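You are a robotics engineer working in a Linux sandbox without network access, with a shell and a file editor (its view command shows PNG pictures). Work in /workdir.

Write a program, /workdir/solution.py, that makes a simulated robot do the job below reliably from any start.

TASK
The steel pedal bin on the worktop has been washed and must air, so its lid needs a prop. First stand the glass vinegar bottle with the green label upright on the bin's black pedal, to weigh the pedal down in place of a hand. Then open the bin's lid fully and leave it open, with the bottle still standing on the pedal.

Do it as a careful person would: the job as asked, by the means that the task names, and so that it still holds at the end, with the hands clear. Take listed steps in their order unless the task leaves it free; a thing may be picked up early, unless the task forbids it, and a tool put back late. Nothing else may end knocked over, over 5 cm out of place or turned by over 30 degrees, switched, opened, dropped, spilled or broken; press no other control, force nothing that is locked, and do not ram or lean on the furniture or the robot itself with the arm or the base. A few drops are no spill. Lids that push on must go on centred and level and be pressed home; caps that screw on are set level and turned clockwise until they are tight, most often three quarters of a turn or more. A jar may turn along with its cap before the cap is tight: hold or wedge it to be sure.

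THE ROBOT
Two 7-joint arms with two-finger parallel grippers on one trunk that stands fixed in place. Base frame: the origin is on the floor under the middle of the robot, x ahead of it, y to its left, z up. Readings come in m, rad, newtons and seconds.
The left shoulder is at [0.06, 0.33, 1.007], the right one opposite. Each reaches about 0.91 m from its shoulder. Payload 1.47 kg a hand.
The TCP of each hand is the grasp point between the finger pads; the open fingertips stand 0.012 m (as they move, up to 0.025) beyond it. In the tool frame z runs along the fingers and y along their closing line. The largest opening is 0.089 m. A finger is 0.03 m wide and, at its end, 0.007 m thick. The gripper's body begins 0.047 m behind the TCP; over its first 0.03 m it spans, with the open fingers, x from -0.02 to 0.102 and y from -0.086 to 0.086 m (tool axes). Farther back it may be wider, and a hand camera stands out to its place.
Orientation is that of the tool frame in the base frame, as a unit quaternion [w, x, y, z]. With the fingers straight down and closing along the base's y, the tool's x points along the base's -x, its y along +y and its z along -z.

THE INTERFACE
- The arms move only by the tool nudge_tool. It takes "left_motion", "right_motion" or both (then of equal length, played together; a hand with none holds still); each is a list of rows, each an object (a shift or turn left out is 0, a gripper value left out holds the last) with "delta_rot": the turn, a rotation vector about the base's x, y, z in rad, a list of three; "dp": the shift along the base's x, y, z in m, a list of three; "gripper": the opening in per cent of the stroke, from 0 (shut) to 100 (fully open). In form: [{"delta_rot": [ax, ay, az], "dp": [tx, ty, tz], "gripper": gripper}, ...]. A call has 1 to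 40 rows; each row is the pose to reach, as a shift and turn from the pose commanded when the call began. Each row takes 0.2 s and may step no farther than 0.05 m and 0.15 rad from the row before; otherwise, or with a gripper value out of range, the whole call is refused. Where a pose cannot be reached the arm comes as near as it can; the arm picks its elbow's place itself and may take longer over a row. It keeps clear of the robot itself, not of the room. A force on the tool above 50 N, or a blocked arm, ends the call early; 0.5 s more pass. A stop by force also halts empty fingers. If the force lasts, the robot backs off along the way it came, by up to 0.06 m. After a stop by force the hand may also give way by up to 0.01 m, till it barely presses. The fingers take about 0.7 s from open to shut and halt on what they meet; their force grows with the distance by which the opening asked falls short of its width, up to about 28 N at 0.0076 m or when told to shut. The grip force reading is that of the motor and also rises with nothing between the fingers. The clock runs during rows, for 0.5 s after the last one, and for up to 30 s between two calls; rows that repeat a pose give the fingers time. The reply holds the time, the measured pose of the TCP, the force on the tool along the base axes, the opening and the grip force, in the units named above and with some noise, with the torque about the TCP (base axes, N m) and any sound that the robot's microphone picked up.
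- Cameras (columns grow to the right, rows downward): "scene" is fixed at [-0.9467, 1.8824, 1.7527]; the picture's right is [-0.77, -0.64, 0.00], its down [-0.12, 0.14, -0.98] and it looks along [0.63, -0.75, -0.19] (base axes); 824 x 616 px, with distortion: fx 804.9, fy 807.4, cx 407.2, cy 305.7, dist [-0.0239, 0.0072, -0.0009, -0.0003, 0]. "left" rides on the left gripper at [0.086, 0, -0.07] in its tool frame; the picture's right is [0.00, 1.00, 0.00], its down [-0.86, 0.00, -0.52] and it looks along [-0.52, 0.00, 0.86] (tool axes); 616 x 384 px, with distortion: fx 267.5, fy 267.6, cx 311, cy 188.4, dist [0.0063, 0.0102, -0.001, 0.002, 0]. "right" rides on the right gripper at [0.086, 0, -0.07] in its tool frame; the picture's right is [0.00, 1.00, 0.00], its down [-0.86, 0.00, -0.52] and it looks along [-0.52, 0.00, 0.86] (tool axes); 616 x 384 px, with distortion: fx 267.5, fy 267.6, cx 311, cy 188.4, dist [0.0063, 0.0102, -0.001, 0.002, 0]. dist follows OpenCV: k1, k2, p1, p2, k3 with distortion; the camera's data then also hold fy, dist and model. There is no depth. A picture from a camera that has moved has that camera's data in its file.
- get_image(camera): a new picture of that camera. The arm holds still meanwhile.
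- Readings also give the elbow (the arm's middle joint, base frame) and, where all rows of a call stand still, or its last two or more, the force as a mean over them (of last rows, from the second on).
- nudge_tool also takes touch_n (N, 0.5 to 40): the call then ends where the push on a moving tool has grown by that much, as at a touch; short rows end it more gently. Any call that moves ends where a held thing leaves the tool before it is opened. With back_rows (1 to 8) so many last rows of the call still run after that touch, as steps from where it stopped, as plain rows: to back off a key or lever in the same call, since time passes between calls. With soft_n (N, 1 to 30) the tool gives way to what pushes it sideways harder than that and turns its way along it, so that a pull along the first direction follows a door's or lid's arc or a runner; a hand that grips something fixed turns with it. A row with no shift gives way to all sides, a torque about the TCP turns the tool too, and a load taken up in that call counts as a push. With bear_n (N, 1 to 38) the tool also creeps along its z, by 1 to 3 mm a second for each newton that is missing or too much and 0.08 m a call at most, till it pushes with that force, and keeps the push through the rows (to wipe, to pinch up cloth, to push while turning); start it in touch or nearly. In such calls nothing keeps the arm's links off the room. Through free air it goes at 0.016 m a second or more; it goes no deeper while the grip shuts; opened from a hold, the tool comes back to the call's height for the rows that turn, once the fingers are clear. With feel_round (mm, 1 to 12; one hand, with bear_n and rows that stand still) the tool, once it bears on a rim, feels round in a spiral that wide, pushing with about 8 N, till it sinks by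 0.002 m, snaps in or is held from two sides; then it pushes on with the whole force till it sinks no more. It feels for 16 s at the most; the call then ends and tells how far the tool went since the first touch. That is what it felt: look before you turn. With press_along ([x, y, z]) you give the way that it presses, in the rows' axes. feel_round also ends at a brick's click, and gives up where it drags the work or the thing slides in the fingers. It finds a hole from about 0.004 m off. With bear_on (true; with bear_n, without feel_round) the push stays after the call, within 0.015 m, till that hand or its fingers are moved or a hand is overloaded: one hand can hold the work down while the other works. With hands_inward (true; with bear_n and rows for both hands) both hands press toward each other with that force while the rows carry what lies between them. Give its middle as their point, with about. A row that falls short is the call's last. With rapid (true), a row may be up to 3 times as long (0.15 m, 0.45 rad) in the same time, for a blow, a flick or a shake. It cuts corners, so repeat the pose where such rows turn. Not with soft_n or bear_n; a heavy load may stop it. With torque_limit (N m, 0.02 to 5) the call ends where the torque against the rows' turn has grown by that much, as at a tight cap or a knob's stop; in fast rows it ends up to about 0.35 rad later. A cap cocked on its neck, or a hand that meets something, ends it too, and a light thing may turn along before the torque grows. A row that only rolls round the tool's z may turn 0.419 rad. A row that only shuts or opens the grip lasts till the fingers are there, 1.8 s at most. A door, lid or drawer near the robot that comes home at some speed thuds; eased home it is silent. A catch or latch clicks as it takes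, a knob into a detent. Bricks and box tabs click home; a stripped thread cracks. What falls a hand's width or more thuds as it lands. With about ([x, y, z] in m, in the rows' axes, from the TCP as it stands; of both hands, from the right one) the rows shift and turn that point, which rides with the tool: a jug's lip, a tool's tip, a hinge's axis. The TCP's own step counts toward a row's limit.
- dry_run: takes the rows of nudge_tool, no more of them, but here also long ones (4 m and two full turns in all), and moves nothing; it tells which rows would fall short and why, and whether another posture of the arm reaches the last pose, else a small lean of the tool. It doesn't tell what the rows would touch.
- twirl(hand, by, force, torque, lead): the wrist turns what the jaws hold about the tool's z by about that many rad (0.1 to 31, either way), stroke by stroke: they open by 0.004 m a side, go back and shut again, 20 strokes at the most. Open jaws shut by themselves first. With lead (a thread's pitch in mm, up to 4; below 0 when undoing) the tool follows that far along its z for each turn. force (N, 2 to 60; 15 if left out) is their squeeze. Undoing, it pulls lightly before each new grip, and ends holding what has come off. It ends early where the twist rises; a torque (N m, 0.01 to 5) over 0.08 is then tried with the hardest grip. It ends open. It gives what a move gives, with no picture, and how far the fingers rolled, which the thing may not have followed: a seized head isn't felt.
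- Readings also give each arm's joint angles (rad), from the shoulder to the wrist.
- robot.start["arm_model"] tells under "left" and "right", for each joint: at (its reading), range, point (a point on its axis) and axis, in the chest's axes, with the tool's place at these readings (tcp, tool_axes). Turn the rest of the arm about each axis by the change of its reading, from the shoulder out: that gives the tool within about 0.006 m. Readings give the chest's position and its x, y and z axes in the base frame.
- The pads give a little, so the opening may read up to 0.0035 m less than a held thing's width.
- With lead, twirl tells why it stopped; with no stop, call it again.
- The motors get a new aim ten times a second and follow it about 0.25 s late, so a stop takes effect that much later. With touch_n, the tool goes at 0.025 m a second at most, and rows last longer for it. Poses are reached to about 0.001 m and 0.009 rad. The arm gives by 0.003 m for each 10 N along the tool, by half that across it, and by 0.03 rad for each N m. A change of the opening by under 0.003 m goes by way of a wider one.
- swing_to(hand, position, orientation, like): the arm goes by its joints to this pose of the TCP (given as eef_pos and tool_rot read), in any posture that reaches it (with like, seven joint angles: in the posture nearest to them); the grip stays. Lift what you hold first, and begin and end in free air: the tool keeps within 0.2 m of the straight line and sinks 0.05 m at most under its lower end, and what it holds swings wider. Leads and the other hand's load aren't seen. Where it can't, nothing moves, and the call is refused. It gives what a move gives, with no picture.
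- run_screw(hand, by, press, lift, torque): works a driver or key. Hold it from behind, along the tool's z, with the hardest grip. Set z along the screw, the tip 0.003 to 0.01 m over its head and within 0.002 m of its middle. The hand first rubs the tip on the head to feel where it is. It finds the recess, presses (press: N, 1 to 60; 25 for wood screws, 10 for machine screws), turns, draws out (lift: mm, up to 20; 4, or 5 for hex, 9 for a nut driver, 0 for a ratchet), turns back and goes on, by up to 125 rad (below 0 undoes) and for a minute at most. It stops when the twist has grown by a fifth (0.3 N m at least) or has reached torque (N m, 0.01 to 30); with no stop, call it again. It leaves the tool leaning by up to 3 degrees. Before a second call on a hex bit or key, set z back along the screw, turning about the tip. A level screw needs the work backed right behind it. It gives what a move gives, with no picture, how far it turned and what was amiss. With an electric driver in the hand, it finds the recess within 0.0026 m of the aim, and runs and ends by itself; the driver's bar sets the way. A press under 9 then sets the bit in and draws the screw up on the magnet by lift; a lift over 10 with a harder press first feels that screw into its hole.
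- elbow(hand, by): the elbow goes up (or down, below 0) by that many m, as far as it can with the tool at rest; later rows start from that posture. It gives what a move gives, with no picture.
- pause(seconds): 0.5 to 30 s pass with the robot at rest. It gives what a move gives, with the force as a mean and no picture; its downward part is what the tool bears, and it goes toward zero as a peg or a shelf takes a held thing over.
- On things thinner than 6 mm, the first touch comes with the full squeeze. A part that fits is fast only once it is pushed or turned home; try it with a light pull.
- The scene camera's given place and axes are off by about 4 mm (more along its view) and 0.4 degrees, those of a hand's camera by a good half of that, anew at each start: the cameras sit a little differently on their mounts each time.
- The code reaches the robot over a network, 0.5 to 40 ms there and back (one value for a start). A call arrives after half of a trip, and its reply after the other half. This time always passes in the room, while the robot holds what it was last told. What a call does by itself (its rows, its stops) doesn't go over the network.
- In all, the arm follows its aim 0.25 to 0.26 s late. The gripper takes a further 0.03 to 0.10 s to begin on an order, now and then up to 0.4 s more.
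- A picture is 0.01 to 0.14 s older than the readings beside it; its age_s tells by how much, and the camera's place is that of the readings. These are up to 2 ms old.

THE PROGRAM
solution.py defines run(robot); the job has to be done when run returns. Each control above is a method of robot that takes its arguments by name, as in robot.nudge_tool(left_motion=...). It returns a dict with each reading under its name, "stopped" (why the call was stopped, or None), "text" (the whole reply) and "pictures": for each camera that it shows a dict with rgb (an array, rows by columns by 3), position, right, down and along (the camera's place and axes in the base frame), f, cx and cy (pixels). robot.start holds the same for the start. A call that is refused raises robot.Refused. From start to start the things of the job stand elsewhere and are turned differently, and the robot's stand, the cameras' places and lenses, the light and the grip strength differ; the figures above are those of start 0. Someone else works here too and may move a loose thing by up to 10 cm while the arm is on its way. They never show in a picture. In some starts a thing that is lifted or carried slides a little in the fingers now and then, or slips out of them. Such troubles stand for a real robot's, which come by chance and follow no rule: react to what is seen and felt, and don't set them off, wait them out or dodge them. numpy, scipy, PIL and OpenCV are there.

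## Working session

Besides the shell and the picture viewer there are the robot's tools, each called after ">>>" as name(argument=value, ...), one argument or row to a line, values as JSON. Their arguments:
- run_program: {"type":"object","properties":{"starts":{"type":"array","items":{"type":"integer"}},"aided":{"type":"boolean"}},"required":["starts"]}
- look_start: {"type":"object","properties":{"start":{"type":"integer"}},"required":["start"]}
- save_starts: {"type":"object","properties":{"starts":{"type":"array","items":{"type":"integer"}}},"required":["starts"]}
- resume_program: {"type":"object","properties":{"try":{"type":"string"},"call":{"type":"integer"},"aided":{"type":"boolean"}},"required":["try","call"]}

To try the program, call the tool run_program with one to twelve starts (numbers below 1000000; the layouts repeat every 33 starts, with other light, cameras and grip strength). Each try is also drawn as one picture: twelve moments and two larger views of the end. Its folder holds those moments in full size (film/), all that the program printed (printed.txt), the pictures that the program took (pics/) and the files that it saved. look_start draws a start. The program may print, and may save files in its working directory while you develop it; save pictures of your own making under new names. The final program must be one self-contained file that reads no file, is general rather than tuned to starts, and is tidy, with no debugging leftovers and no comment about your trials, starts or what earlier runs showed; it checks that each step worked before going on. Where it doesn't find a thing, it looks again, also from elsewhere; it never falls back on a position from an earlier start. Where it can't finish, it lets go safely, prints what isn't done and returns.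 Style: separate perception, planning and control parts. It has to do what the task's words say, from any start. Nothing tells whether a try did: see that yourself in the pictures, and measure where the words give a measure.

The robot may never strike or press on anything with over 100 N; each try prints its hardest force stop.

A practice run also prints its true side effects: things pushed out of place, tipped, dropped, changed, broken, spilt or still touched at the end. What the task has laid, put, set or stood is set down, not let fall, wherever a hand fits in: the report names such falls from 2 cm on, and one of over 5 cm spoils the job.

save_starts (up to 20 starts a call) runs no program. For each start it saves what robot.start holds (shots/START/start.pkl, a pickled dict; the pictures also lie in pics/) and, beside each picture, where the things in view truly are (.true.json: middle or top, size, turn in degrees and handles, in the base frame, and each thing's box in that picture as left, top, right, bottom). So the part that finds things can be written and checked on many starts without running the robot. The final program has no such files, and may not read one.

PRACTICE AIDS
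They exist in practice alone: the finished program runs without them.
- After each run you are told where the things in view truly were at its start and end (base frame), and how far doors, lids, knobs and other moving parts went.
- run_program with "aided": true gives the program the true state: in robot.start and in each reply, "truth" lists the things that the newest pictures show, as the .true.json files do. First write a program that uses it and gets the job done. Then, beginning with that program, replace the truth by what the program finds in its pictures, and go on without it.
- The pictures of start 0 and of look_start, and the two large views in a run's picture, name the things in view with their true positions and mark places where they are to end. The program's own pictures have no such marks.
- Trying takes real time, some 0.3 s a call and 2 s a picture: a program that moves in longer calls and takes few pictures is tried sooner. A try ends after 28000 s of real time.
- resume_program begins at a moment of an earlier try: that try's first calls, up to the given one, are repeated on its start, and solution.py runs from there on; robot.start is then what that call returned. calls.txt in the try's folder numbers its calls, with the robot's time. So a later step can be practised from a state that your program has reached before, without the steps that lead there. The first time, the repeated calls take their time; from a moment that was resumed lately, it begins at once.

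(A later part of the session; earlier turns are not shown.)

>>> run_program(
  starts=[10,6,7,1,13,14,15,16,17,18],
  aided=true,
)

```text
start 10: the program ran to its end; ended at 130 s after 50 calls; force stops 0; side effects: none; picture: runs/013_start10/film.png
truly, at the start (base frame, m): condiment bottle middle [0.274, -0.812, 1.03], turned 48.0 degrees; pedal middle [0.453, -0.453, 0.953], turned to -0.0 degrees (shut 0.0, open 6.0); pedal bin lid middle [0.558, -0.558, 1.277], turned to -0.0 degrees (shut 0.0, open 94.0); pedal bin middle [0.559, -0.559, 1.086], turned -135.0 degrees
truly, at the end (base frame, m): condiment bottle middle [0.432, -0.452, 1.046], turned 56.0 degrees; pedal middle [0.454, -0.453, 0.925], turned to 6.5 degrees (shut 0.0, open 6.0); pedal bin lid middle [0.663, -0.663, 1.388], turned to 94.0 degrees (shut 0.0, open 94.0); lid middle [0.423, -0.443, 1.156], turned 56.0 degrees
truly, parts that move: pedal turns from 0 (shut) to 6 (open) degrees: -0 at the start, -0 to 6.5 on the way, 6.5 at the end; pedal bin lid turns from 0 (shut) to 94 (open) degrees: -0 at the start, -0 to 94 on the way, 94 at the end; middle drawer slides from 0 (shut) to 380 (open) mm: 0 at the start, 0 to 0 on the way, 0 at the end; plate cupboard door turns from 0 (shut) to 92 (open) degrees: 0 at the start, 0 to 0 on the way, 0 at the end
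Done: the bottle stands on the pedal and the lid is fully open.
50 calls; cpu 13 B [0.1652 0.0141 0.132 ] tilt 7 cap [0.1779 0.0141 0.242 ] bin [ 0.559 -0.559] lid 94.0

start 6: the program ran to its end; ended at 123 s after 46 calls; force stops 0; side effects: none; picture: runs/013_start6/film.png
truly, at the start (base frame, m): condiment bottle middle [0.791, 0.507, 1.03], turned -7.0 degrees; pedal middle [0.4, 0.54, 0.953], turned to -0.0 degrees (shut 0.0, open 6.0); pedal bin lid middle [0.4, 0.689, 1.277], turned to -0.0 degrees (shut 0.0, open 94.0); pedal bin middle [0.4, 0.69, 1.086], turned 0.0 degrees
truly, at the end (base frame, m): condiment bottle middle [0.416, 0.526, 1.046], turned 23.0 degrees; pedal middle [0.4, 0.541, 0.925], turned to 6.5 degrees (shut 0.0, open 6.0); pedal bin lid middle [0.4, 0.838, 1.388], turned to 94.0 degrees (shut 0.0, open 94.0); lid middle [0.416, 0.513, 1.156], turned 23.0 degrees
truly, parts that move: pedal turns from 0 (shut) to 6 (open) degrees: -0 at the start, -0 to 6.5 on the way, 6.5 at the end; pedal bin lid turns from 0 (shut) to 94 (open) degrees: -0 at the start, -0 to 94 on the way, 94 at the end; middle drawer slides from 0 (shut) to 380 (open) mm: 0 at the start, 0 to 0 on the way, 0 at the end; plate cupboard door turns from 0 (shut) to 92 (open) degrees: 0 at the start, 0 to 0 on the way, 0 at the end
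Done: the bottle stands on the pedal and the lid is fully open.
46 calls; cpu 13 B [0.164 0.016 0.132] tilt 7 cap [0.177 0.016 0.242] bin [0.4  0.69] lid 94.0

start 7: the program ran to its end; ended at 137 s after 50 calls; force stops 0; side effects: none; picture: runs/013_start7/film.png
truly, at the start (base frame, m): condiment bottle middle [0.823, -0.175, 1.03], turned -95.0 degrees; pedal middle [0.523, 0.099, 0.953], turned to -0.0 degrees (shut 0.0, open 6.0); pedal bin lid middle [0.629, 0.204, 1.277], turned to -0.0 degrees (shut 0.0, open 94.0); fork middle [0.509, 0.474, 0.925], turned 123.0 degrees; pedal bin middle [0.629, 0.205, 1.086], turned -45.0 degrees
truly, at the end (base frame, m): condiment bottle middle [0.526, 0.076, 1.046], turned -76.0 degrees; pedal middle [0.524, 0.1, 0.925], turned to 6.5 degrees (shut 0.0, open 6.0); pedal bin lid middle [0.734, 0.31, 1.388], turned to 94.0 degrees (shut 0.0, open 94.0); lid middle [0.517, 0.067, 1.156], turned -76.0 degrees
truly, parts that move: pedal turns from 0 (shut) to 6 (open) degrees: -0 at the start, -0 to 6.5 on the way, 6.5 at the end; pedal bin lid turns from 0 (shut) to 94 (open) degrees: -0 at the start, -0 to 94 on the way, 94 at the end; plate cupboard door turns from 0 (shut) to 92 (open) degrees: 0 at the start, 0 to 0 on the way, 0 at the end
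Done: the bottle stands on the pedal and the lid is fully open.
50 calls; cpu 14 B [0.1645 0.0177 0.132 ] tilt 7 cap [0.1772 0.0177 0.242 ] bin [0.63  0.205] lid 94.0

start 1: the program ran to its end; ended at 130 s after 51 calls; force stops 0; side effects: none; picture: runs/013_start1/film.png
truly, at the start (base frame, m): condiment bottle middle [0.286, -1.113, 1.03], turned -77.0 degrees; pedal middle [0.29, -0.75, 0.953], turned to -0.0 degrees (shut 0.0, open 6.0); pedal bin lid middle [0.439, -0.75, 1.277], turned to -0.0 degrees (shut 0.0, open 94.0); fried fish piece middle [0.415, 0.296, 0.94], turned -90.0 degrees; fried fish piece middle [0.448, 0.322, 0.943], turned -90.0 degrees; fried fish piece middle [0.441, 0.263, 0.944], turned -90.0 degrees; fried fish piece middle [0.451, 0.371, 0.941], turned -90.0 degrees; frying pan middle [0.457, 0.202, 0.978], turned -116.0 degrees; fried fish piece middle [0.494, 0.321, 0.941], turned -90.0 degrees; fried fish piece middle [0.496, 0.385, 0.946], turned -90.0 degrees; fried fish piece middle [0.474, 0.227, 0.94], turned -90.0 degrees; fried fish piece middle [0.508, 0.269, 0.942], turned -90.0 degrees; fried fish piece middle [0.53, 0.332, 0.942], turned -90.0 degrees; fried fish piece middle [0.513, 0.223, 0.945], turned -90.0 degrees; fried fish piece middle [0.548, 0.376, 0.942], turned -90.0 degrees; fried fish piece middle [0.546, 0.284, 0.941], turned -90.0 degrees
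truly, at the end (base frame, m): condiment bottle middle [0.275, -0.765, 1.046], turned -19.0 degrees; pedal middle [0.291, -0.75, 0.925], turned to 6.5 degrees (shut 0.0, open 6.0); pedal bin lid middle [0.588, -0.75, 1.388], turned to 94.0 degrees (shut 0.0, open 94.0); lid middle [0.262, -0.765, 1.156], turned -19.0 degrees; fried fish piece middle [0.415, 0.296, 0.94], turned -90.0 degrees; fried fish piece middle [0.448, 0.322, 0.943], turned -90.0 degrees; fried fish piece middle [0.441, 0.263, 0.944], turned -90.0 degrees; fried fish piece middle [0.451, 0.371, 0.941], turned -90.0 degrees; frying pan middle [0.457, 0.202, 0.978], turned -116.0 degrees; fried fish piece middle [0.494, 0.321, 0.941], turned -90.0 degrees; fried fish piece middle [0.496, 0.385, 0.946], turned -90.0 degrees; fried fish piece middle [0.474, 0.227, 0.94], turned -90.0 degrees; fried fish piece middle [0.508, 0.269, 0.942], turned -90.0 degrees; fried fish piece middle [0.53, 0.332, 0.942], turned -90.0 degrees; fried fish piece middle [0.513, 0.223, 0.945], turned -90.0 degrees; fried fish piece middle [0.548, 0.376, 0.942], turned -90.0 degrees
truly, parts that move: pedal turns from 0 (shut) to 6 (open) degrees: -0 at the start, -0 to 6.5 on the way, 6.5 at the end; pedal bin lid turns from 0 (shut) to 94 (open) degrees: -0 at the start, -0 to 94 on the way, 94 at the end
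Done: the bottle stands on the pedal and the lid is fully open.
51 calls; cpu 11 B [0.165 0.015 0.132] tilt 7 cap [0.178 0.015 0.242] bin [ 0.44 -0.75] lid 94.0

start 13: the program ran to its end; ended at 121 s after 47 calls; force stops 0; side effects: none; picture: runs/013_start13/film.png
truly, at the start (base frame, m): condiment bottle middle [0.384, -0.672, 1.03], turned -132.0 degrees; pedal middle [0.523, -0.382, 0.953], turned to -0.0 degrees (shut 0.0, open 6.0); pedal bin lid middle [0.629, -0.487, 1.277], turned to -0.0 degrees (shut 0.0, open 94.0); lid middle [0.384, -0.672, 1.141], turned -132.0 degrees; pedal bin middle [0.629, -0.488, 1.086], turned -135.0 degrees
truly, at the end (base frame, m): condiment bottle middle [0.499, -0.387, 1.046], turned -128.0 degrees; pedal middle [0.524, -0.383, 0.925], turned to 6.5 degrees (shut 0.0, open 6.0); pedal bin lid middle [0.734, -0.593, 1.388], turned to 94.0 degrees (shut 0.0, open 94.0); lid middle [0.49, -0.378, 1.156], turned -128.0 degrees
truly, parts that move: pedal turns from 0 (shut) to 6 (open) degrees: -0 at the start, -0 to 6.5 on the way, 6.5 at the end; pedal bin lid turns from 0 (shut) to 94 (open) degrees: -0 at the start, -0 to 94 on the way, 94 at the end; middle drawer slides from 0 (shut) to 380 (open) mm: 0 at the start, 0 to 0 on the way, 0 at the end; plate cupboard door turns from 0 (shut) to 92 (open) degrees: 0 at the start, 0 to 0 on the way, 0 at the end
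Done: the bottle stands on the pedal and the lid is fully open.
47 calls; cpu 12 B [0.1638 0.0212 0.132 ] tilt 7 cap [0.1765 0.0212 0.242 ] bin [ 0.63  -0.488] lid 94.0

start 14: the program ran to its end; ended at 123 s after 46 calls; force stops 0; side effects: none; picture: runs/013_start14/film.png
truly, at the start (base frame, m): condiment bottle middle [0.8, 0.086, 1.03], turned -124.0 degrees; pedal middle [0.453, 0.382, 0.953], turned to -0.0 degrees (shut 0.0, open 6.0); pedal bin lid middle [0.558, 0.487, 1.277], turned to -0.0 degrees (shut 0.0, open 94.0); pedal bin middle [0.559, 0.488, 1.086], turned -45.0 degrees
truly, at the end (base frame, m): condiment bottle middle [0.455, 0.359, 1.046], turned -89.0 degrees; pedal middle [0.453, 0.383, 0.925], turned to 6.5 degrees (shut 0.0, open 6.0); pedal bin lid middle [0.663, 0.593, 1.388], turned to 94.0 degrees (shut 0.0, open 94.0); lid middle [0.446, 0.35, 1.156], turned -89.0 degrees
truly, parts that move: pedal turns from 0 (shut) to 6 (open) degrees: -0 at the start, -0 to 6.5 on the way, 6.5 at the end; pedal bin lid turns from 0 (shut) to 94 (open) degrees: -0 at the start, -0 to 94 on the way, 94 at the end; middle drawer slides from 0 (shut) to 380 (open) mm: 0 at the start, 0 to 0 on the way, 0 at the end; plate cupboard door turns from 0 (shut) to 92 (open) degrees: 0 at the start, 0 to 0 on the way, 0 at the end
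Done: the bottle stands on the pedal and the lid is fully open.
46 calls; cpu 13 B [0.1645 0.0177 0.132 ] tilt 7 cap [0.1772 0.0177 0.242 ] bin [0.559 0.488] lid 94.0

start 15: the program ran to its end; ended at 125 s after 48 calls; force stops 0; side effects: none; picture: runs/013_start15/film.png
truly, at the start (base frame, m): condiment bottle middle [0.748, 0.303, 1.03], turned 175.0 degrees; pedal middle [0.453, 0.453, 0.953], turned to -0.0 degrees (shut 0.0, open 6.0); pedal bin lid middle [0.558, 0.558, 1.277], turned to -0.0 degrees (shut 0.0, open 94.0); pedal bin middle [0.559, 0.559, 1.086], turned -45.0 degrees; lid middle [0.748, 0.303, 1.141], turned 175.0 degrees
truly, at the end (base frame, m): condiment bottle middle [0.451, 0.432, 1.046], turned 174.0 degrees; pedal middle [0.453, 0.453, 0.925], turned to 6.5 degrees (shut 0.0, open 6.0); pedal bin lid middle [0.663, 0.663, 1.388], turned to 94.0 degrees (shut 0.0, open 94.0); lid middle [0.442, 0.424, 1.156], turned 174.0 degrees
truly, parts that move: pedal turns from 0 (shut) to 6 (open) degrees: -0 at the start, -0 to 6.5 on the way, 6.5 at the end; pedal bin lid turns from 0 (shut) to 94 (open) degrees: -0 at the start, -0 to 94 on the way, 94 at the end; middle drawer slides from 0 (shut) to 380 (open) mm: 0 at the start, 0 to 0 on the way, 0 at the end; plate cupboard door turns from 0 (shut) to 92 (open) degrees: 0 at the start, 0 to 0 on the way, 0 at the end
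Done: the bottle stands on the pedal and the lid is fully open.
48 calls; cpu 10 B [0.1659 0.0134 0.132 ] tilt 7 cap [0.1779 0.0127 0.242 ] bin [0.559 0.559] lid 94.0

start 16: the program ran to its end; ended at 121 s after 47 calls; force stops 0; side effects: none; picture: runs/013_start16/film.png
truly, at the start (base frame, m): condiment bottle middle [0.399, -0.614, 1.03], turned -20.0 degrees; pedal middle [0.453, -0.382, 0.953], turned to -0.0 degrees (shut 0.0, open 6.0); pedal bin lid middle [0.558, -0.487, 1.277], turned to -0.0 degrees (shut 0.0, open 94.0); lid middle [0.399, -0.614, 1.141], turned -20.0 degrees; pedal bin middle [0.559, -0.488, 1.086], turned -135.0 degrees
truly, at the end (base frame, m): condiment bottle middle [0.429, -0.385, 1.046], turned -22.0 degrees; pedal middle [0.453, -0.383, 0.925], turned to 6.5 degrees (shut 0.0, open 6.0); pedal bin lid middle [0.663, -0.593, 1.388], turned to 94.0 degrees (shut 0.0, open 94.0); lid middle [0.42, -0.376, 1.156], turned -22.0 degrees
truly, parts that move: pedal turns from 0 (shut) to 6 (open) degrees: -0 at the start, -0 to 6.5 on the way, 6.5 at the end; pedal bin lid turns from 0 (shut) to 94 (open) degrees: -0 at the start, -0 to 94 on the way, 94 at the end; plate cupboard door turns from 0 (shut) to 92 (open) degrees: 0 at the start, 0 to 0 on the way, 0 at the end
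Done: the bottle stands on the pedal and the lid is fully open.
47 calls; cpu 12 B [0.1645 0.0191 0.132 ] tilt 7 cap [0.1772 0.0191 0.242 ] bin [ 0.559 -0.488] lid 94.0

start 17: the program ran to its end; ended at 125 s after 50 calls; force stops 0; side effects: none; picture: runs/013_start17/film.png
truly, at the start (base frame, m): condiment bottle middle [0.637, 0.452, 1.03], turned -83.0 degrees; pedal middle [0.382, 0.523, 0.953], turned to -0.0 degrees (shut 0.0, open 6.0); pedal bin lid middle [0.487, 0.629, 1.277], turned to -0.0 degrees (shut 0.0, open 94.0); lid middle [0.637, 0.452, 1.141], turned -83.0 degrees; pedal bin middle [0.488, 0.629, 1.086], turned -45.0 degrees
truly, at the end (base frame, m): condiment bottle middle [0.381, 0.502, 1.046], turned -81.0 degrees; pedal middle [0.383, 0.524, 0.925], turned to 6.5 degrees (shut 0.0, open 6.0); pedal bin lid middle [0.593, 0.734, 1.388], turned to 94.0 degrees (shut 0.0, open 94.0); lid middle [0.372, 0.493, 1.156], turned -81.0 degrees
truly, parts that move: pedal turns from 0 (shut) to 6 (open) degrees: -0 at the start, -0 to 6.5 on the way, 6.5 at the end; pedal bin lid turns from 0 (shut) to 94 (open) degrees: -0 at the start, -0 to 94 on the way, 94 at the end; middle drawer slides from 0 (shut) to 380 (open) mm: 0 at the start, 0 to 0 on the way, 0 at the end; plate cupboard door turns from 0 (shut) to 92 (open) degrees: 0 at the start, 0 to 0 on the way, 0 at the end
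Done: the bottle stands on the pedal and the lid is fully open.
50 calls; cpu 13 B [0.1659 0.0148 0.132 ] tilt 7 cap [0.1787 0.0148 0.242 ] bin [0.488 0.63 ] lid 94.0

start 18: the program ran to its end; ended at 124 s after 48 calls; force stops 0; side effects: none; picture: runs/013_start18/film.png
truly, at the start (base frame, m): condiment bottle middle [0.848, 0.228, 1.03], turned -151.0 degrees; pedal middle [0.523, 0.382, 0.953], turned to -0.0 degrees (shut 0.0, open 6.0); pedal bin lid middle [0.629, 0.487, 1.277], turned to -0.0 degrees (shut 0.0, open 94.0); pedal bin middle [0.629, 0.488, 1.086], turned -45.0 degrees
truly, at the end (base frame, m): condiment bottle middle [0.524, 0.36, 1.046], turned -129.0 degrees; pedal middle [0.524, 0.383, 0.925], turned to 6.5 degrees (shut 0.0, open 6.0); pedal bin lid middle [0.734, 0.593, 1.388], turned to 94.0 degrees (shut 0.0, open 94.0); lid middle [0.515, 0.351, 1.156], turned -129.0 degrees
truly, parts that move: pedal turns from 0 (shut) to 6 (open) degrees: -0 at the start, -0 to 6.5 on the way, 6.5 at the end; pedal bin lid turns from 0 (shut) to 94 (open) degrees: -0 at the start, -0 to 94 on the way, 94 at the end; middle drawer slides from 0 (shut) to 380 (open) mm: 0 at the start, 0 to 0 on the way, 0 at the end; plate cupboard door turns from 0 (shut) to 92 (open) degrees: 0 at the start, 0 to 0 on the way, 0 at the end
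Done: the bottle stands on the pedal and the lid is fully open.
48 calls; cpu 12 B [0.1652 0.0156 0.132 ] tilt 7 cap [0.1779 0.0156 0.242 ] bin [0.63  0.488] lid 94.0
```

```bash
cd /workdir; ls; ls dev runs; wc -l dev/*.py; cat dev/build.sh; cat dev/p0_head.py dev/p1_truth.py dev/p9_log.py
```

```text
dev
pics
runs
shots
solution.py
start0
summ.py
dev:
build.sh
camlib.py
carve.py
carve2.py
e1.py
e2.py
e3.py
e4.py
e5.py
e6.py
e7.py
fake.py
iktest.py
lg.sh
p0_head.py
p1_truth.py
p2_planning.py
p3_control.py
p9_log.py
par.sh
plantest.py
pp.sh
sheet.py
sp.py
xlib.py
zero.py

runs:
003_start0
004_start0
005_start0
006_start0
007_start0
008_start0
009_start0
010_start0
010_start23
010_start7
011_start3
012_start1
012_start10
012_start11
012_start12
012_start2
012_start3
012_start4
012_start5
012_start6
012_start7
012_start8
012_start9
013_start1
013_start10
013_start13
013_start14
013_start15
013_start16
013_start17
013_start18
013_start6
013_start7
   16 dev/camlib.py
   35 dev/carve.py
   28 dev/carve2.py
   14 dev/e1.py
   19 dev/e2.py
   19 dev/e3.py
   10 dev/e4.py
   22 dev/e5.py
   18 dev/e6.py
   20 dev/e7.py
   69 dev/fake.py
   25 dev/iktest.py
  100 dev/p0_head.py
   18 dev/p1_truth.py
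  452 dev/p2_planning.py
  416 dev/p3_control.py
   53 dev/p9_log.py
   53 dev/plantest.py
    9 dev/sheet.py
    8 dev/sp.py
   39 dev/xlib.py
   13 dev/zero.py
 1456 total
#!/bin/bash
cd /workdir
case $1 in
 truth) cat dev/p0_head.py dev/p1_truth.py dev/p2_planning.py dev/p3_control.py dev/p9_log.py > solution.py;;
 log) cat dev/p0_head.py dev/p1_perception.py dev/p2_planning.py dev/p3_control.py dev/p9_log.py > solution.py;;
 final) cat dev/p0_head.py dev/p1_perception.py dev/p2_planning.py dev/p3_control.py > solution.py;;
esac
python3 -c "import ast;ast.parse(open('solution.py').read())"
"""Stand the vinegar bottle on the pedal of the pedal bin, then open the bin's lid fully.

The pedal is hardly deeper than half the bottle and tilts outward as the lid rises, so the
bottle is carried by its cap and set down with its foot against the bin's wall, found by feel.
The lid is then raised by its tab with the shut fingers and eased on to its stop.

Parts: shared geometry, perception (pictures to poses), planning (poses to clear arm
motions) and control (motions, checks and recovery).
"""
from dataclasses import dataclass, replace
from itertools import product

import cv2
import numpy as np
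from scipy.optimize import least_squares
from scipy.spatial.transform import Rotation

# ======================================================================================
# Shared geometry (m, rad). Places on the bin are given as (out, side, up): out from its
# axis toward the pedal, to the right as seen from the front, and up from the worktop.
# ======================================================================================

SIDES = ("left", "right")
UP = np.array([0.0, 0.0, 1.0])

WORKTOP_HEIGHT = 0.914  # standard height; the fit of the bin refines it
BIN_RADIUS = 0.1215
BIN_HEIGHT = 0.345
LID_RADIUS = 0.125
LID_TOP = 0.385
HINGE = np.array([-0.125, 0.0, 0.349])
LID_OPEN = np.radians(94)
TAB_EDGE = 0.143
PEDAL_TOP = 0.044
PEDAL_EDGE = 0.175
PEDAL_HALF_WIDTH = 0.0475

BOTTLE_RADIUS = 0.033
BOTTLE_HEIGHT = 0.236
CAP_RADIUS = 0.0157
CAP_HEIGHT = 0.022
CAP_MIDDLE = BOTTLE_HEIGHT - CAP_HEIGHT / 2

STROKE = 0.089
FINGERTIP = np.array([[x, y, 0.0245] for x in (-0.014, 0.014) for y in (-0.006, 0.006)])


class Failure(Exception):
    """A step that could not be done."""


def unit(v):
    v = np.asarray(v, float)
    return v / np.maximum(np.linalg.norm(v, axis=-1, keepdims=True), 1e-12)


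def heading(angle):
    angle = np.asarray(angle, float)
    return np.stack([np.cos(angle), np.sin(angle), np.zeros_like(angle)], -1)


def bearing(v):
    return float(np.arctan2(v[1], v[0]))


def wrap(angle):
    return (angle + np.pi) % (2 * np.pi) - np.pi


def turn(vector):
    return Rotation.from_rotvec(vector).as_matrix()


def turn_vector(matrix):
    return Rotation.from_matrix(matrix).as_rotvec()


@dataclass(frozen=True)
class Bin:
    """The bin's foot centre and the bearing of its pedal."""
    foot: np.ndarray
    front: float

    @property
    def axes(self):
        out = heading(self.front)
        return np.column_stack([out, np.cross(UP, out), UP])

    def to_base(self, local):
        return self.foot + np.asarray(local, float) @ self.axes.T

    def to_local(self, points):
        return (np.asarray(points, float) - self.foot) @ self.axes


def on_lid(local, angle):
    """Where points given on the shut lid are when it stands open by this angle."""
    return HINGE + (np.asarray(local, float) - HINGE) @ turn([0, -angle, 0]).T




TRUE={}
class View:
    def __init__(self,picture,spheres): self.picture=picture;self.spheres=spheres
def true_bin():
    p=TRUE['pedal'];f=unit((np.array(p['centre'])-p['pivot'])*[1,1,0]);a=bearing(f)
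    a=bearing(np.cross(p['axis'],UP)*np.sign(np.cross(p['axis'],UP)@f))
    return Bin(np.array(p['pivot'])*[1,1,0]+.095*heading(a)+[0,0,.914],a)
def true_cap(): return np.array(TRUE['condiment bottle']['centre'])+[0,0,.109]
def find_bin(views): return true_bin().foot if 'pedal' in TRUE else np.array(TRUE['pedal bin lid']['centre'][:2]+[.914])
def fit_bin(views,foot): return true_bin() if 'pedal' in TRUE else None
def find_bottle(views,b): return true_cap()-CAP_MIDDLE*UP if 'condiment bottle' in TRUE else None
def fit_cap(view,guess): return true_cap()
def fit_held_cap(view,guess): return true_cap()
def bottle_stands(views,b):
    t=TRUE['condiment bottle'];return t['tilt']<10 and b.to_local(t['centre'])[2]>.12
def lid_angle(views,b): return np.radians(TRUE['pedal bin lid']['now'])


import json,sys,time,traceback,pickle
np.set_printoptions(precision=4,suppress=True,linewidth=200)
if 'TRUE' not in globals(): TRUE={}
LOG=[];JOB=[]
def _note(r):
    for t in r.get('truth',[]) or []:
        if t['name']=='lid' and (abs(t['size'][0]-.032)>.002 or abs(t['size'][2]-.018)>.003): continue
        if t['name']=='condiment bottle' and abs(t['size'][2]-.233)>.003: continue
        TRUE[t['name']]=t
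def _stack(): return '>'.join(f.name for f in traceback.extract_stack()[:-2] if f.name in STEPS)
STEPS={'find_bin_roughly','survey_bin','find_bottle','plan_carry','pick','release','bring','check','creep_to_wall','lower','straighten','plan_opening','raise_lid','push_lid','open_lid','weigh_pedal','make_way','travel','look_at','grip','carry','reach','torque','scan','let_go','inspect','set_down','set_against_wall','regain','confirm'}
def _tb():
    p=TRUE['pedal'];f=unit((np.array(p['centre'])-p['pivot'])*[1,1,0])
    a=bearing(np.cross(p['axis'],UP)*np.sign(np.cross(p['axis'],UP)@f))
    return Bin(np.array(p['pivot'])*[1,1,0]+.095*heading(a)+[0,0,.914],a)
def _state():
    try:
        t=TRUE['condiment bottle'];B=_tb()
        return 'B %s tilt %s cap %s bin %s lid %s'%(B.to_local(t['centre']).round(4),t['tilt'],B.to_local(TRUE.get('lid',t)['centre']).round(4),B.foot[:2].round(3),TRUE['pedal bin lid']['now'])
    except Exception: return ''
class Spy:
    def __init__(s,robot):
        s.r=robot;s.start=robot.start;s.Refused=robot.Refused;s.n=0;s.last=robot.start;_note(robot.start);s.f=open('log.txt','w')
        pickle.dump({k:v for k,v in robot.start.items() if k!='pictures'},open('start.pkl','wb'))
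    def __getattr__(s,name):
        def f(**kw):
            s.n+=1;t0=time.process_time()
            try: r=getattr(s.r,name)(**kw)
            except s.Refused as e:
                print(s.n,name,'REFUSED',_stack(),e,file=s.f,flush=True);s.n-=1;raise
            _note(r)
            if name=='get_image':
                LOG.append(dict(n=s.n,camera=kw['camera'],step=_stack(),truth=r.get('truth'),known=dict(TRUE),reading={k:v for k,v in s.last.items() if k not in('pictures','truth','text','arm_model')}))
                json.dump(LOG,open('views.json','w'),default=lambda o:o.tolist())
                print(s.n,'IMG',kw['camera'],_stack(),_state(),file=s.f,flush=True)
            else:
                s.last=r
                h=kw.get('hand') or next((x for x in SIDES if x+'_motion' in kw),None) or getattr(s,'h','left');s.h=h
                print(s.n,'t%.0f'%r['time_s'],name[:5],h[0],_stack(),'p',r[h+'_eef_pos'],'F',r[h+'_contact_force'],'T',r[h+'_wrist_torque'],'w',r[h+'_gripper_width'],'q',(np.round(r[h+'_joint angles'],2).tolist() if name!='pause' else ''),(('like',np.round(kw['like'],2).tolist(),'MISS '+r['text'][:200] if np.abs(np.array(kw['like'])-r[h+'_joint angles']).max()>.1 else '') if name=='swing_to' else ''),_state(),('STOP '+r['stopped'][:90]) if r['stopped'] else '',file=s.f,flush=True)
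            return r
        return f
_travel=Arm.travel
def travel(self,plan):
    ok=_travel(self,plan);print('   PLAN',self.side,'cost %.2f rise %.2f dev %.2f'%(plan.cost,plan.moves_elbow,np.abs(self.joints-plan.posture).max()),plan.settings if not isinstance(plan.settings,tuple) else '',file=SPY.f,flush=True);return ok
Arm.travel=travel
_run=run
def run(robot):
    global SPY
    SPY=Spy(robot)
    try: _run(SPY)
    finally: print(SPY.n,'calls; cpu %.0f'%time.process_time(),_state())
```

```bash
cd /workdir; cat dev/p3_control.py
```

```text
# ======================================================================================
# Control
# ======================================================================================

ROWS_PER_CALL = 37
LEAST_WEIGHT = 4.0  # N; a hand that bears less holds no bottle


class Lost(Exception):
    """The bottle has left the fingers."""


class Body:
    """The robot: its latest readings, its arms and its cameras."""

    def __init__(self, robot):
        self.robot, self.reading = robot, robot.start
        self.arms = {side: Arm(self, side) for side in SIDES}

    def call(self, control, **arguments):
        """Run a control; return why it ended early, if it did."""
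        self.reading = getattr(self.robot, control)(**arguments)
        return self.reading["stopped"]

    def view(self, camera, picture=None):
        picture = picture or self.robot.get_image(camera=camera)["pictures"][camera]
        return View(picture, np.vstack([MAST] + [arm.spheres() for arm in self.arms.values()]))

    def first_views(self):
        return [self.view(camera, picture) for camera, picture in self.robot.start["pictures"].items()]


class Arm:
    """Motions of one arm, given as poses in the base frame."""

    def __init__(self, body, side):
        self.body, self.side = body, side
        self.chain = Chain(side, body.reading)
        self.home, self.home_spheres = self.pose, self.spheres()
        position, orientation = self.home
        camera = body.reading["pictures"][side]
        self.mount = (camera["position"] - position) @ orientation, camera["along"] @ orientation

    def read(self, name):
        return np.array(self.body.reading[f"{self.side}_{name}"], float)

    @property
    def pose(self):
        return self.read("eef_pos"), Rotation.from_quat(np.roll(self.read("tool_rot"), -1)).as_matrix()

    @property
    def joints(self):
        return self.read("joint angles")

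    @property
    def width(self):
        return float(self.read("gripper_width"))

    @property
    def load(self):
        return -self.read("contact_force")[2]

    def spheres(self):
        return np.column_stack([self.chain.spheres(self.joints[None], self.width)[0], SPHERE_RADIUS])

    def look(self):
        return self.body.view(self.side)

    def nudge(self, rows, **limits):
        return self.body.call("nudge_tool", **{f"{self.side}_motion": rows}, **limits)

    def shift(self, offset, count=1, spin=np.zeros(3), **limits):
        """Shift and turn the tool from where it was last sent, and let it come to rest."""
        shares = list(np.linspace(0, 1, count + 1)[1:]) + [1, 1, 1]
        rows = [{"dp": (share * offset).tolist(), "delta_rot": (share * spin).tolist()} for share in shares]
        return self.nudge(rows, **limits)

    def follow(self, poses, stride=0.02, spin=0.07, **limits):
        """Lead the tool through these poses; return why it stopped early, if it did."""
        path = [self.pose]
        for pose in poses:
            distance = np.linalg.norm(pose[0] - path[-1][0])
            angle = np.linalg.norm(turn_vector(pose[1] @ path[-1][1].T))
            path += blend(path[-1], pose, int(max(distance / stride, angle / spin)) + 1)
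        for first in range(0, len(path) - 1, ROWS_PER_CALL):
            origin, *part = path[first:first + ROWS_PER_CALL + 1]
            rows = [{"dp": (position - origin[0]).tolist(), "delta_rot": turn_vector(orientation @ origin[1].T).tolist()}
                    for position, orientation in part]
            stopped = self.nudge(rows + rows[-1:] * 3, **limits)
            if stopped:
                return stopped
        return None

    def reach(self, pose, tolerance=0.0015, **options):
        """Go to a pose and correct what is left; tell whether the tool got there."""
        for _ in range(3):
            if self.follow([pose], **options):
                return False
            if np.linalg.norm(self.pose[0] - pose[0]) < tolerance:
                break
        return np.linalg.norm(self.pose[0] - pose[0]) < 0.005

    def grip(self, opening):
        self.nudge([{"gripper": 100 * opening / STROKE}] * 6)

    def travel(self, plan):
        """Go along a plan's route; tell whether the arm came to stand as planned."""
        if self.follow(plan.route, stride=0.035, spin=0.11):
            return False
        for _ in range(3 if plan.moves_elbow else 0):
            rise = float(np.diff(self.chain.elbow_height(np.array([self.joints, plan.posture])))[0])
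            if abs(rise) < 0.004 or self.body.call("elbow", hand=self.side, by=rise):
                break
        return np.abs(self.joints - plan.posture).max() < 0.25


class Hold:
    """The bottle in a hand: where it hangs, and how it is set down."""

    def __init__(self, arm, cap):
        self.arm = arm
        position, orientation = arm.pose
        self.upright = UP @ orientation
        self.cap = (cap - position) @ orientation

    @property
    def foot(self):
        position, orientation = self.arm.pose
        return position + orientation @ (self.cap - CAP_MIDDLE * self.upright)

    def corrected(self, pose):
        """The tool's pose that puts the bottle where a grasp as planned would have it."""
        position, orientation = pose
        return position - orientation @ (self.cap - (CAP_MIDDLE - GRIP_HEIGHT) * self.upright), orientation

    def require(self):
        if self.arm.width < 1.2 * CAP_RADIUS:
            raise Lost

    def check(self):
        """See that the bottle is still held and note how it has slid; return the view."""
        self.require()
        view = self.arm.look()
        position, orientation = self.arm.pose
        cap = fit_held_cap(view, position + orientation @ self.cap)
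        if cap is not None:
            self.cap = (cap - position) @ orientation
        return view

    def carry(self, poses, **options):
        self.arm.follow([self.corrected(pose) for pose in poses], **options)
        self.require()

    def set_down(self, swing=np.zeros(3)):
        """Lower the bottle until its weight is borne, swinging it on by this turn; tell whether it stands."""
        for _ in range(4):
            if self.arm.shift(-0.021 * UP, 36, swing, touch_n=4.0):
                break
        for _ in range(8):
            self.require()
            if self.arm.load < LEAST_WEIGHT:
                return True
            self.arm.shift(-0.0007 * UP)
        return False

    def set_against_wall(self, bin_):
        """Swing the foot in against the bin's wall, where the cap gives in the fingers, and slide it down."""
        swing = FOOT_SWING * bin_.axes[:, 1]
        self.arm.shift(np.zeros(3), 10, swing)
        return self.set_down(swing / 2)


class Job:
    """The steps of the job, with their checks."""

    def __init__(self, robot):
        self.body = Body(robot)
        self.arms = self.body.arms
        self.bin = None
        self.bottle = None  # its foot, while it stands at a known place
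        self.hold = None
        self.lid = 0.0
        self.weighted = False

    def nearest_arms(self, point):
        return sorted(self.arms.values(), key=lambda arm: np.linalg.norm(arm.chain.shoulder - point))

    def other(self, arm):
        return next(other for other in self.arms.values() if other is not arm)

    def best_plan(self, arm, options, openings=None, parked=False, **changes):
        """The arm's best plan, or None; changes tell how the room differs while it does an option."""
        others = np.vstack([MAST, self.other(arm).home_spheres if parked else self.other(arm).spheres()])
        room = Room(self.bin, others, arm.chain.shoulder, self.bottle is not None, self.bottle, self.lid)
        return plan_motion(arm.chain, arm.joints, arm.width, room, options, replace(room, **changes),
                           openings or [arm.width])

    def take_up(self, arm, options, openings=None, **changes):
        """Bring the arm to the beginning of its best option; return that option's settings, or None."""
        for _ in range(3):
            plan = self.best_plan(arm, options, openings, **changes)
            if plan is None or arm.travel(plan):
                return plan and plan.settings
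        return None

    def engage(self, options_for, openings, **changes):
        """Let the arm that is better placed take up a step, with the other out of its way."""
        options = {arm: options_for(arm) for arm in self.arms.values()}
        plans = {arm: self.best_plan(arm, options[arm], openings, True, **changes) for arm in options}
        for arm in sorted((arm for arm in plans if plans[arm]), key=lambda arm: plans[arm].cost):
            other = self.other(arm)
            if np.linalg.norm(other.pose[0] - other.home[0]) > 0.01:
                self.take_up(other, [Option(other.home, [other.home])])
            elif arm.travel(plans[arm]):
                return arm, plans[arm].settings
            settings = self.take_up(arm, options[arm], openings, **changes)
            if settings:
                return arm, settings
        return None

    # ---------------------------------------------------------------------- looking

    def look_at(self, target, centre, azimuth, distances, heights, spread=0.5):
        """A hand's view of target from round about centre, or None if no hand gets there."""
        for arm in self.nearest_arms(centre + distances[0] * heading(azimuth)):
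            if self.take_up(arm, look_options(arm.mount, target, centre, azimuth, spread, distances, heights)):
                return arm.look()
        return None

    def find_bin_roughly(self):
        views = self.body.first_views()
        foot = find_bin(views)
        if foot is None:
            raise Failure("the bin was not found")
        self.bin = Bin(foot, bearing(self.nearest_arms(foot)[0].chain.shoulder - foot))
        return views

    def survey_bin(self, views):
        """Find the bin's place and its pedal's bearing from close by."""
        for swing in (0, 0.7, -0.7):
            view = self.look_at(self.bin.to_base([0.1, 0, 0.17]), self.bin.foot, self.bin.front + swing,
                                (0.38, 0.44, 0.33), (0.45, 0.52, 0.6))
            if view is None:
                continue
            views.append(view)
            fitted = fit_bin(views, self.bin.foot)
            if fitted is not None:
                self.bin = fitted
                return
        raise Failure("the bin's pedal was not found")

    def find_bottle(self, views):
        """Look along the worktop on both sides of the bin until the bottle is seen."""
        self.bottle = None
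        for side in (0.15, 0.4, -0.15, -0.4, 0.0):
            place = self.bin.to_base([0.08, side, 0])
            view = self.look_at(place + 0.14 * UP, place, self.bin.front, (0.3, 0.36, 0.24), (0.45, 0.52, 0.6))
            if view is None:
                continue
            views += [view]
            self.bin = fit_bin(views, self.bin.foot) or self.bin
            self.bottle = find_bottle(views, self.bin)
            if self.bottle is not None:
                return
        raise Failure("the bottle was not found")

    # ---------------------------------------------------------------------- the bottle

    def plan_carry(self):
        for to_pedal in (True, False):
            chosen = self.engage(lambda arm: carry_options(self.bin, self.bottle, arm.chain.shoulder, to_pedal),
                                 CARRY_OPENINGS, bottle=None)
            if chosen:
                return chosen
        raise Failure("no arm can bring the bottle to the pedal")

    def pick(self, arm, carry):
        """Close in on the cap, watching it, and take it; tell whether the bottle is held."""
        arm.grip(APPROACH_OPENING)
        planned = self.bottle
        for back in (0.07, 0.035, 0.0):
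            cap = fit_cap(arm.look(), self.bottle + CAP_MIDDLE * UP)
            if cap is not None:
                self.bottle = cap - CAP_MIDDLE * UP
            if cap is None or np.linalg.norm(self.bottle - planned) > 0.02:
                arm.follow([carry.grasp(planned, APPROACH)])
                return False
            arm.reach(carry.grasp(self.bottle, back), stride=0.012)
        arm.grip(0)
        if abs(arm.width - 2 * CAP_RADIUS) > 0.006:
            self.release(arm)
            return False
        self.hold = Hold(arm, self.bottle + CAP_MIDDLE * UP)
        self.hold.check()
        return True

    def release(self, arm):
        self.hold = None
        arm.grip(RELEASE_OPENING)
        arm.follow([backed_off(arm.pose, RETREAT)], stride=0.012)

    def bring(self, arm, carry):
        """Carry the held bottle to its place and stand it there."""
        hold, start = self.hold, self.bottle
        hold.carry([carry.grasp(start + CARRY_LIFT * UP)], stride=0.005)
        hold.check()
        hold.carry(carry.transfer(self.bin, start))
        hold.check()
        if carry.to_pedal:
            hold.carry([carry.raised(self.bin, start)], stride=0.012)
            hold.check()
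            hover = carry.holding(self.bin, OVER_PEDAL, HOVER_LIFT)
            hold.carry([hover], stride=0.012)
            hold.check()
            hold.carry([hover])
        if not (hold.set_against_wall(self.bin) if carry.to_pedal else hold.set_down()):
            raise Failure("nothing was felt under the bottle")
        self.bottle = hold.foot
        self.release(arm)
        return carry.to_pedal

    def weigh_pedal(self):
        for _ in range(8):
            arm, carry = self.plan_carry()
            try:
                placed = self.pick(arm, carry) and self.bring(arm, carry)
            except Lost:
                placed = False
                self.release(arm)
            if placed and bottle_stands([arm.look()], self.bin):
                self.weighted = True
                return
            views = [self.body.view("scene")]
            self.bottle = None
            self.survey_bin(views)
            self.find_bottle(views)
        raise Failure("the bottle would not stand on the pedal")

    # ---------------------------------------------------------------------- the lid

    def plan_opening(self, from_shut):
        options = opening_options(self.bin, from_shut)
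        chosen = self.engage(lambda arm: options, [0.0] * len(options[0].poses), lid=None)
        if not chosen:
            raise Failure("no arm can reach the lid")
        chosen[0].grip(0)
        return chosen

    def raise_lid(self, arm, opening):
        """Feel for the wall under the tab and raise the lid from there; tell whether that went freely."""
        arm.reach(opening.under_tab(self.bin, 0.004))
        if not arm.shift(-0.026 * self.bin.axes[:, 0], 36, touch_n=2.0):
            arm.follow([opening.under_tab(self.bin, 0.08)])
            return False
        position, orientation = arm.pose
        gap = np.linalg.norm(self.bin.to_local(position + FINGERTIP @ orientation.T)[:, :2], axis=1).min() - BIN_RADIUS
        self.bin = replace(self.bin, foot=self.bin.to_base([gap, 0, 0]))
        arm.reach(opening.under_tab(self.bin), stride=0.005)
        if arm.follow(opening.raising(self.bin, 0, LID_RELEASED, 21), stride=0.005, touch_n=8.0):
            raise Failure("the lid did not rise freely")
        self.body.call("pause", seconds=1.5)
        return True

    def push_lid(self, arm, opening):
        """Push the raised lid on until its stop is felt, and draw the hand back."""
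        arm.follow(opening.pushing(self.bin, LID_RELEASED - 0.05, LID_RELEASED - 0.05, 1), stride=0.012)
        if not arm.follow(opening.pushing(self.bin, LID_RELEASED, LID_NEARLY_OPEN, 7), stride=0.004, touch_n=3.0):
            arm.follow(opening.pushing(self.bin, LID_NEARLY_OPEN, LID_OVERTRAVEL, 2), stride=0.0007, touch_n=1.5)
        arm.follow([opening.withdrawn(self.bin)])

    def open_lid(self):
        for _ in range(3):
            from_shut = self.lid < LID_RELEASED
            arm, opening = self.plan_opening(from_shut)
            if not from_shut or self.raise_lid(arm, opening):
                self.push_lid(arm, opening)
                self.lid = LID_OPEN
            views = [arm.look(), self.body.view("scene")]
            view = self.look_at(self.bin.to_base([0.05, 0, 0.25]), self.bin.foot, self.bin.front,
                                (0.42, 0.48, 0.36), (0.45, 0.52, 0.6))
            views += [view] if view else []
            self.lid = lid_angle(views, self.bin)
            self.weighted = bottle_stands(views, self.bin)
            if not self.weighted:
                raise Failure("the bottle is no longer seen on the pedal")
            if self.lid > LID_NEARLY_OPEN:
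                return
        raise Failure("the lid would not stay fully open")

    # ---------------------------------------------------------------------- all of it

    def do(self):
        views = self.find_bin_roughly()
        self.survey_bin(views)
        self.find_bottle(views)
        self.weigh_pedal()
        self.open_lid()

    def let_go(self):
        if self.hold is not None:
            arm = self.hold.arm
            self.hold.set_down()
            self.release(arm)


def run(robot):
    job = Job(robot)
    try:
        job.do()
        print("Done: the bottle stands on the pedal and the lid is fully open.")
    except (Failure, robot.Refused) as reason:
        job.let_go()
        missing = "the lid is not fully open" if job.weighted else "the bottle is not on the pedal under an open lid"
        print(f"Not done: {missing} ({reason}).")
```

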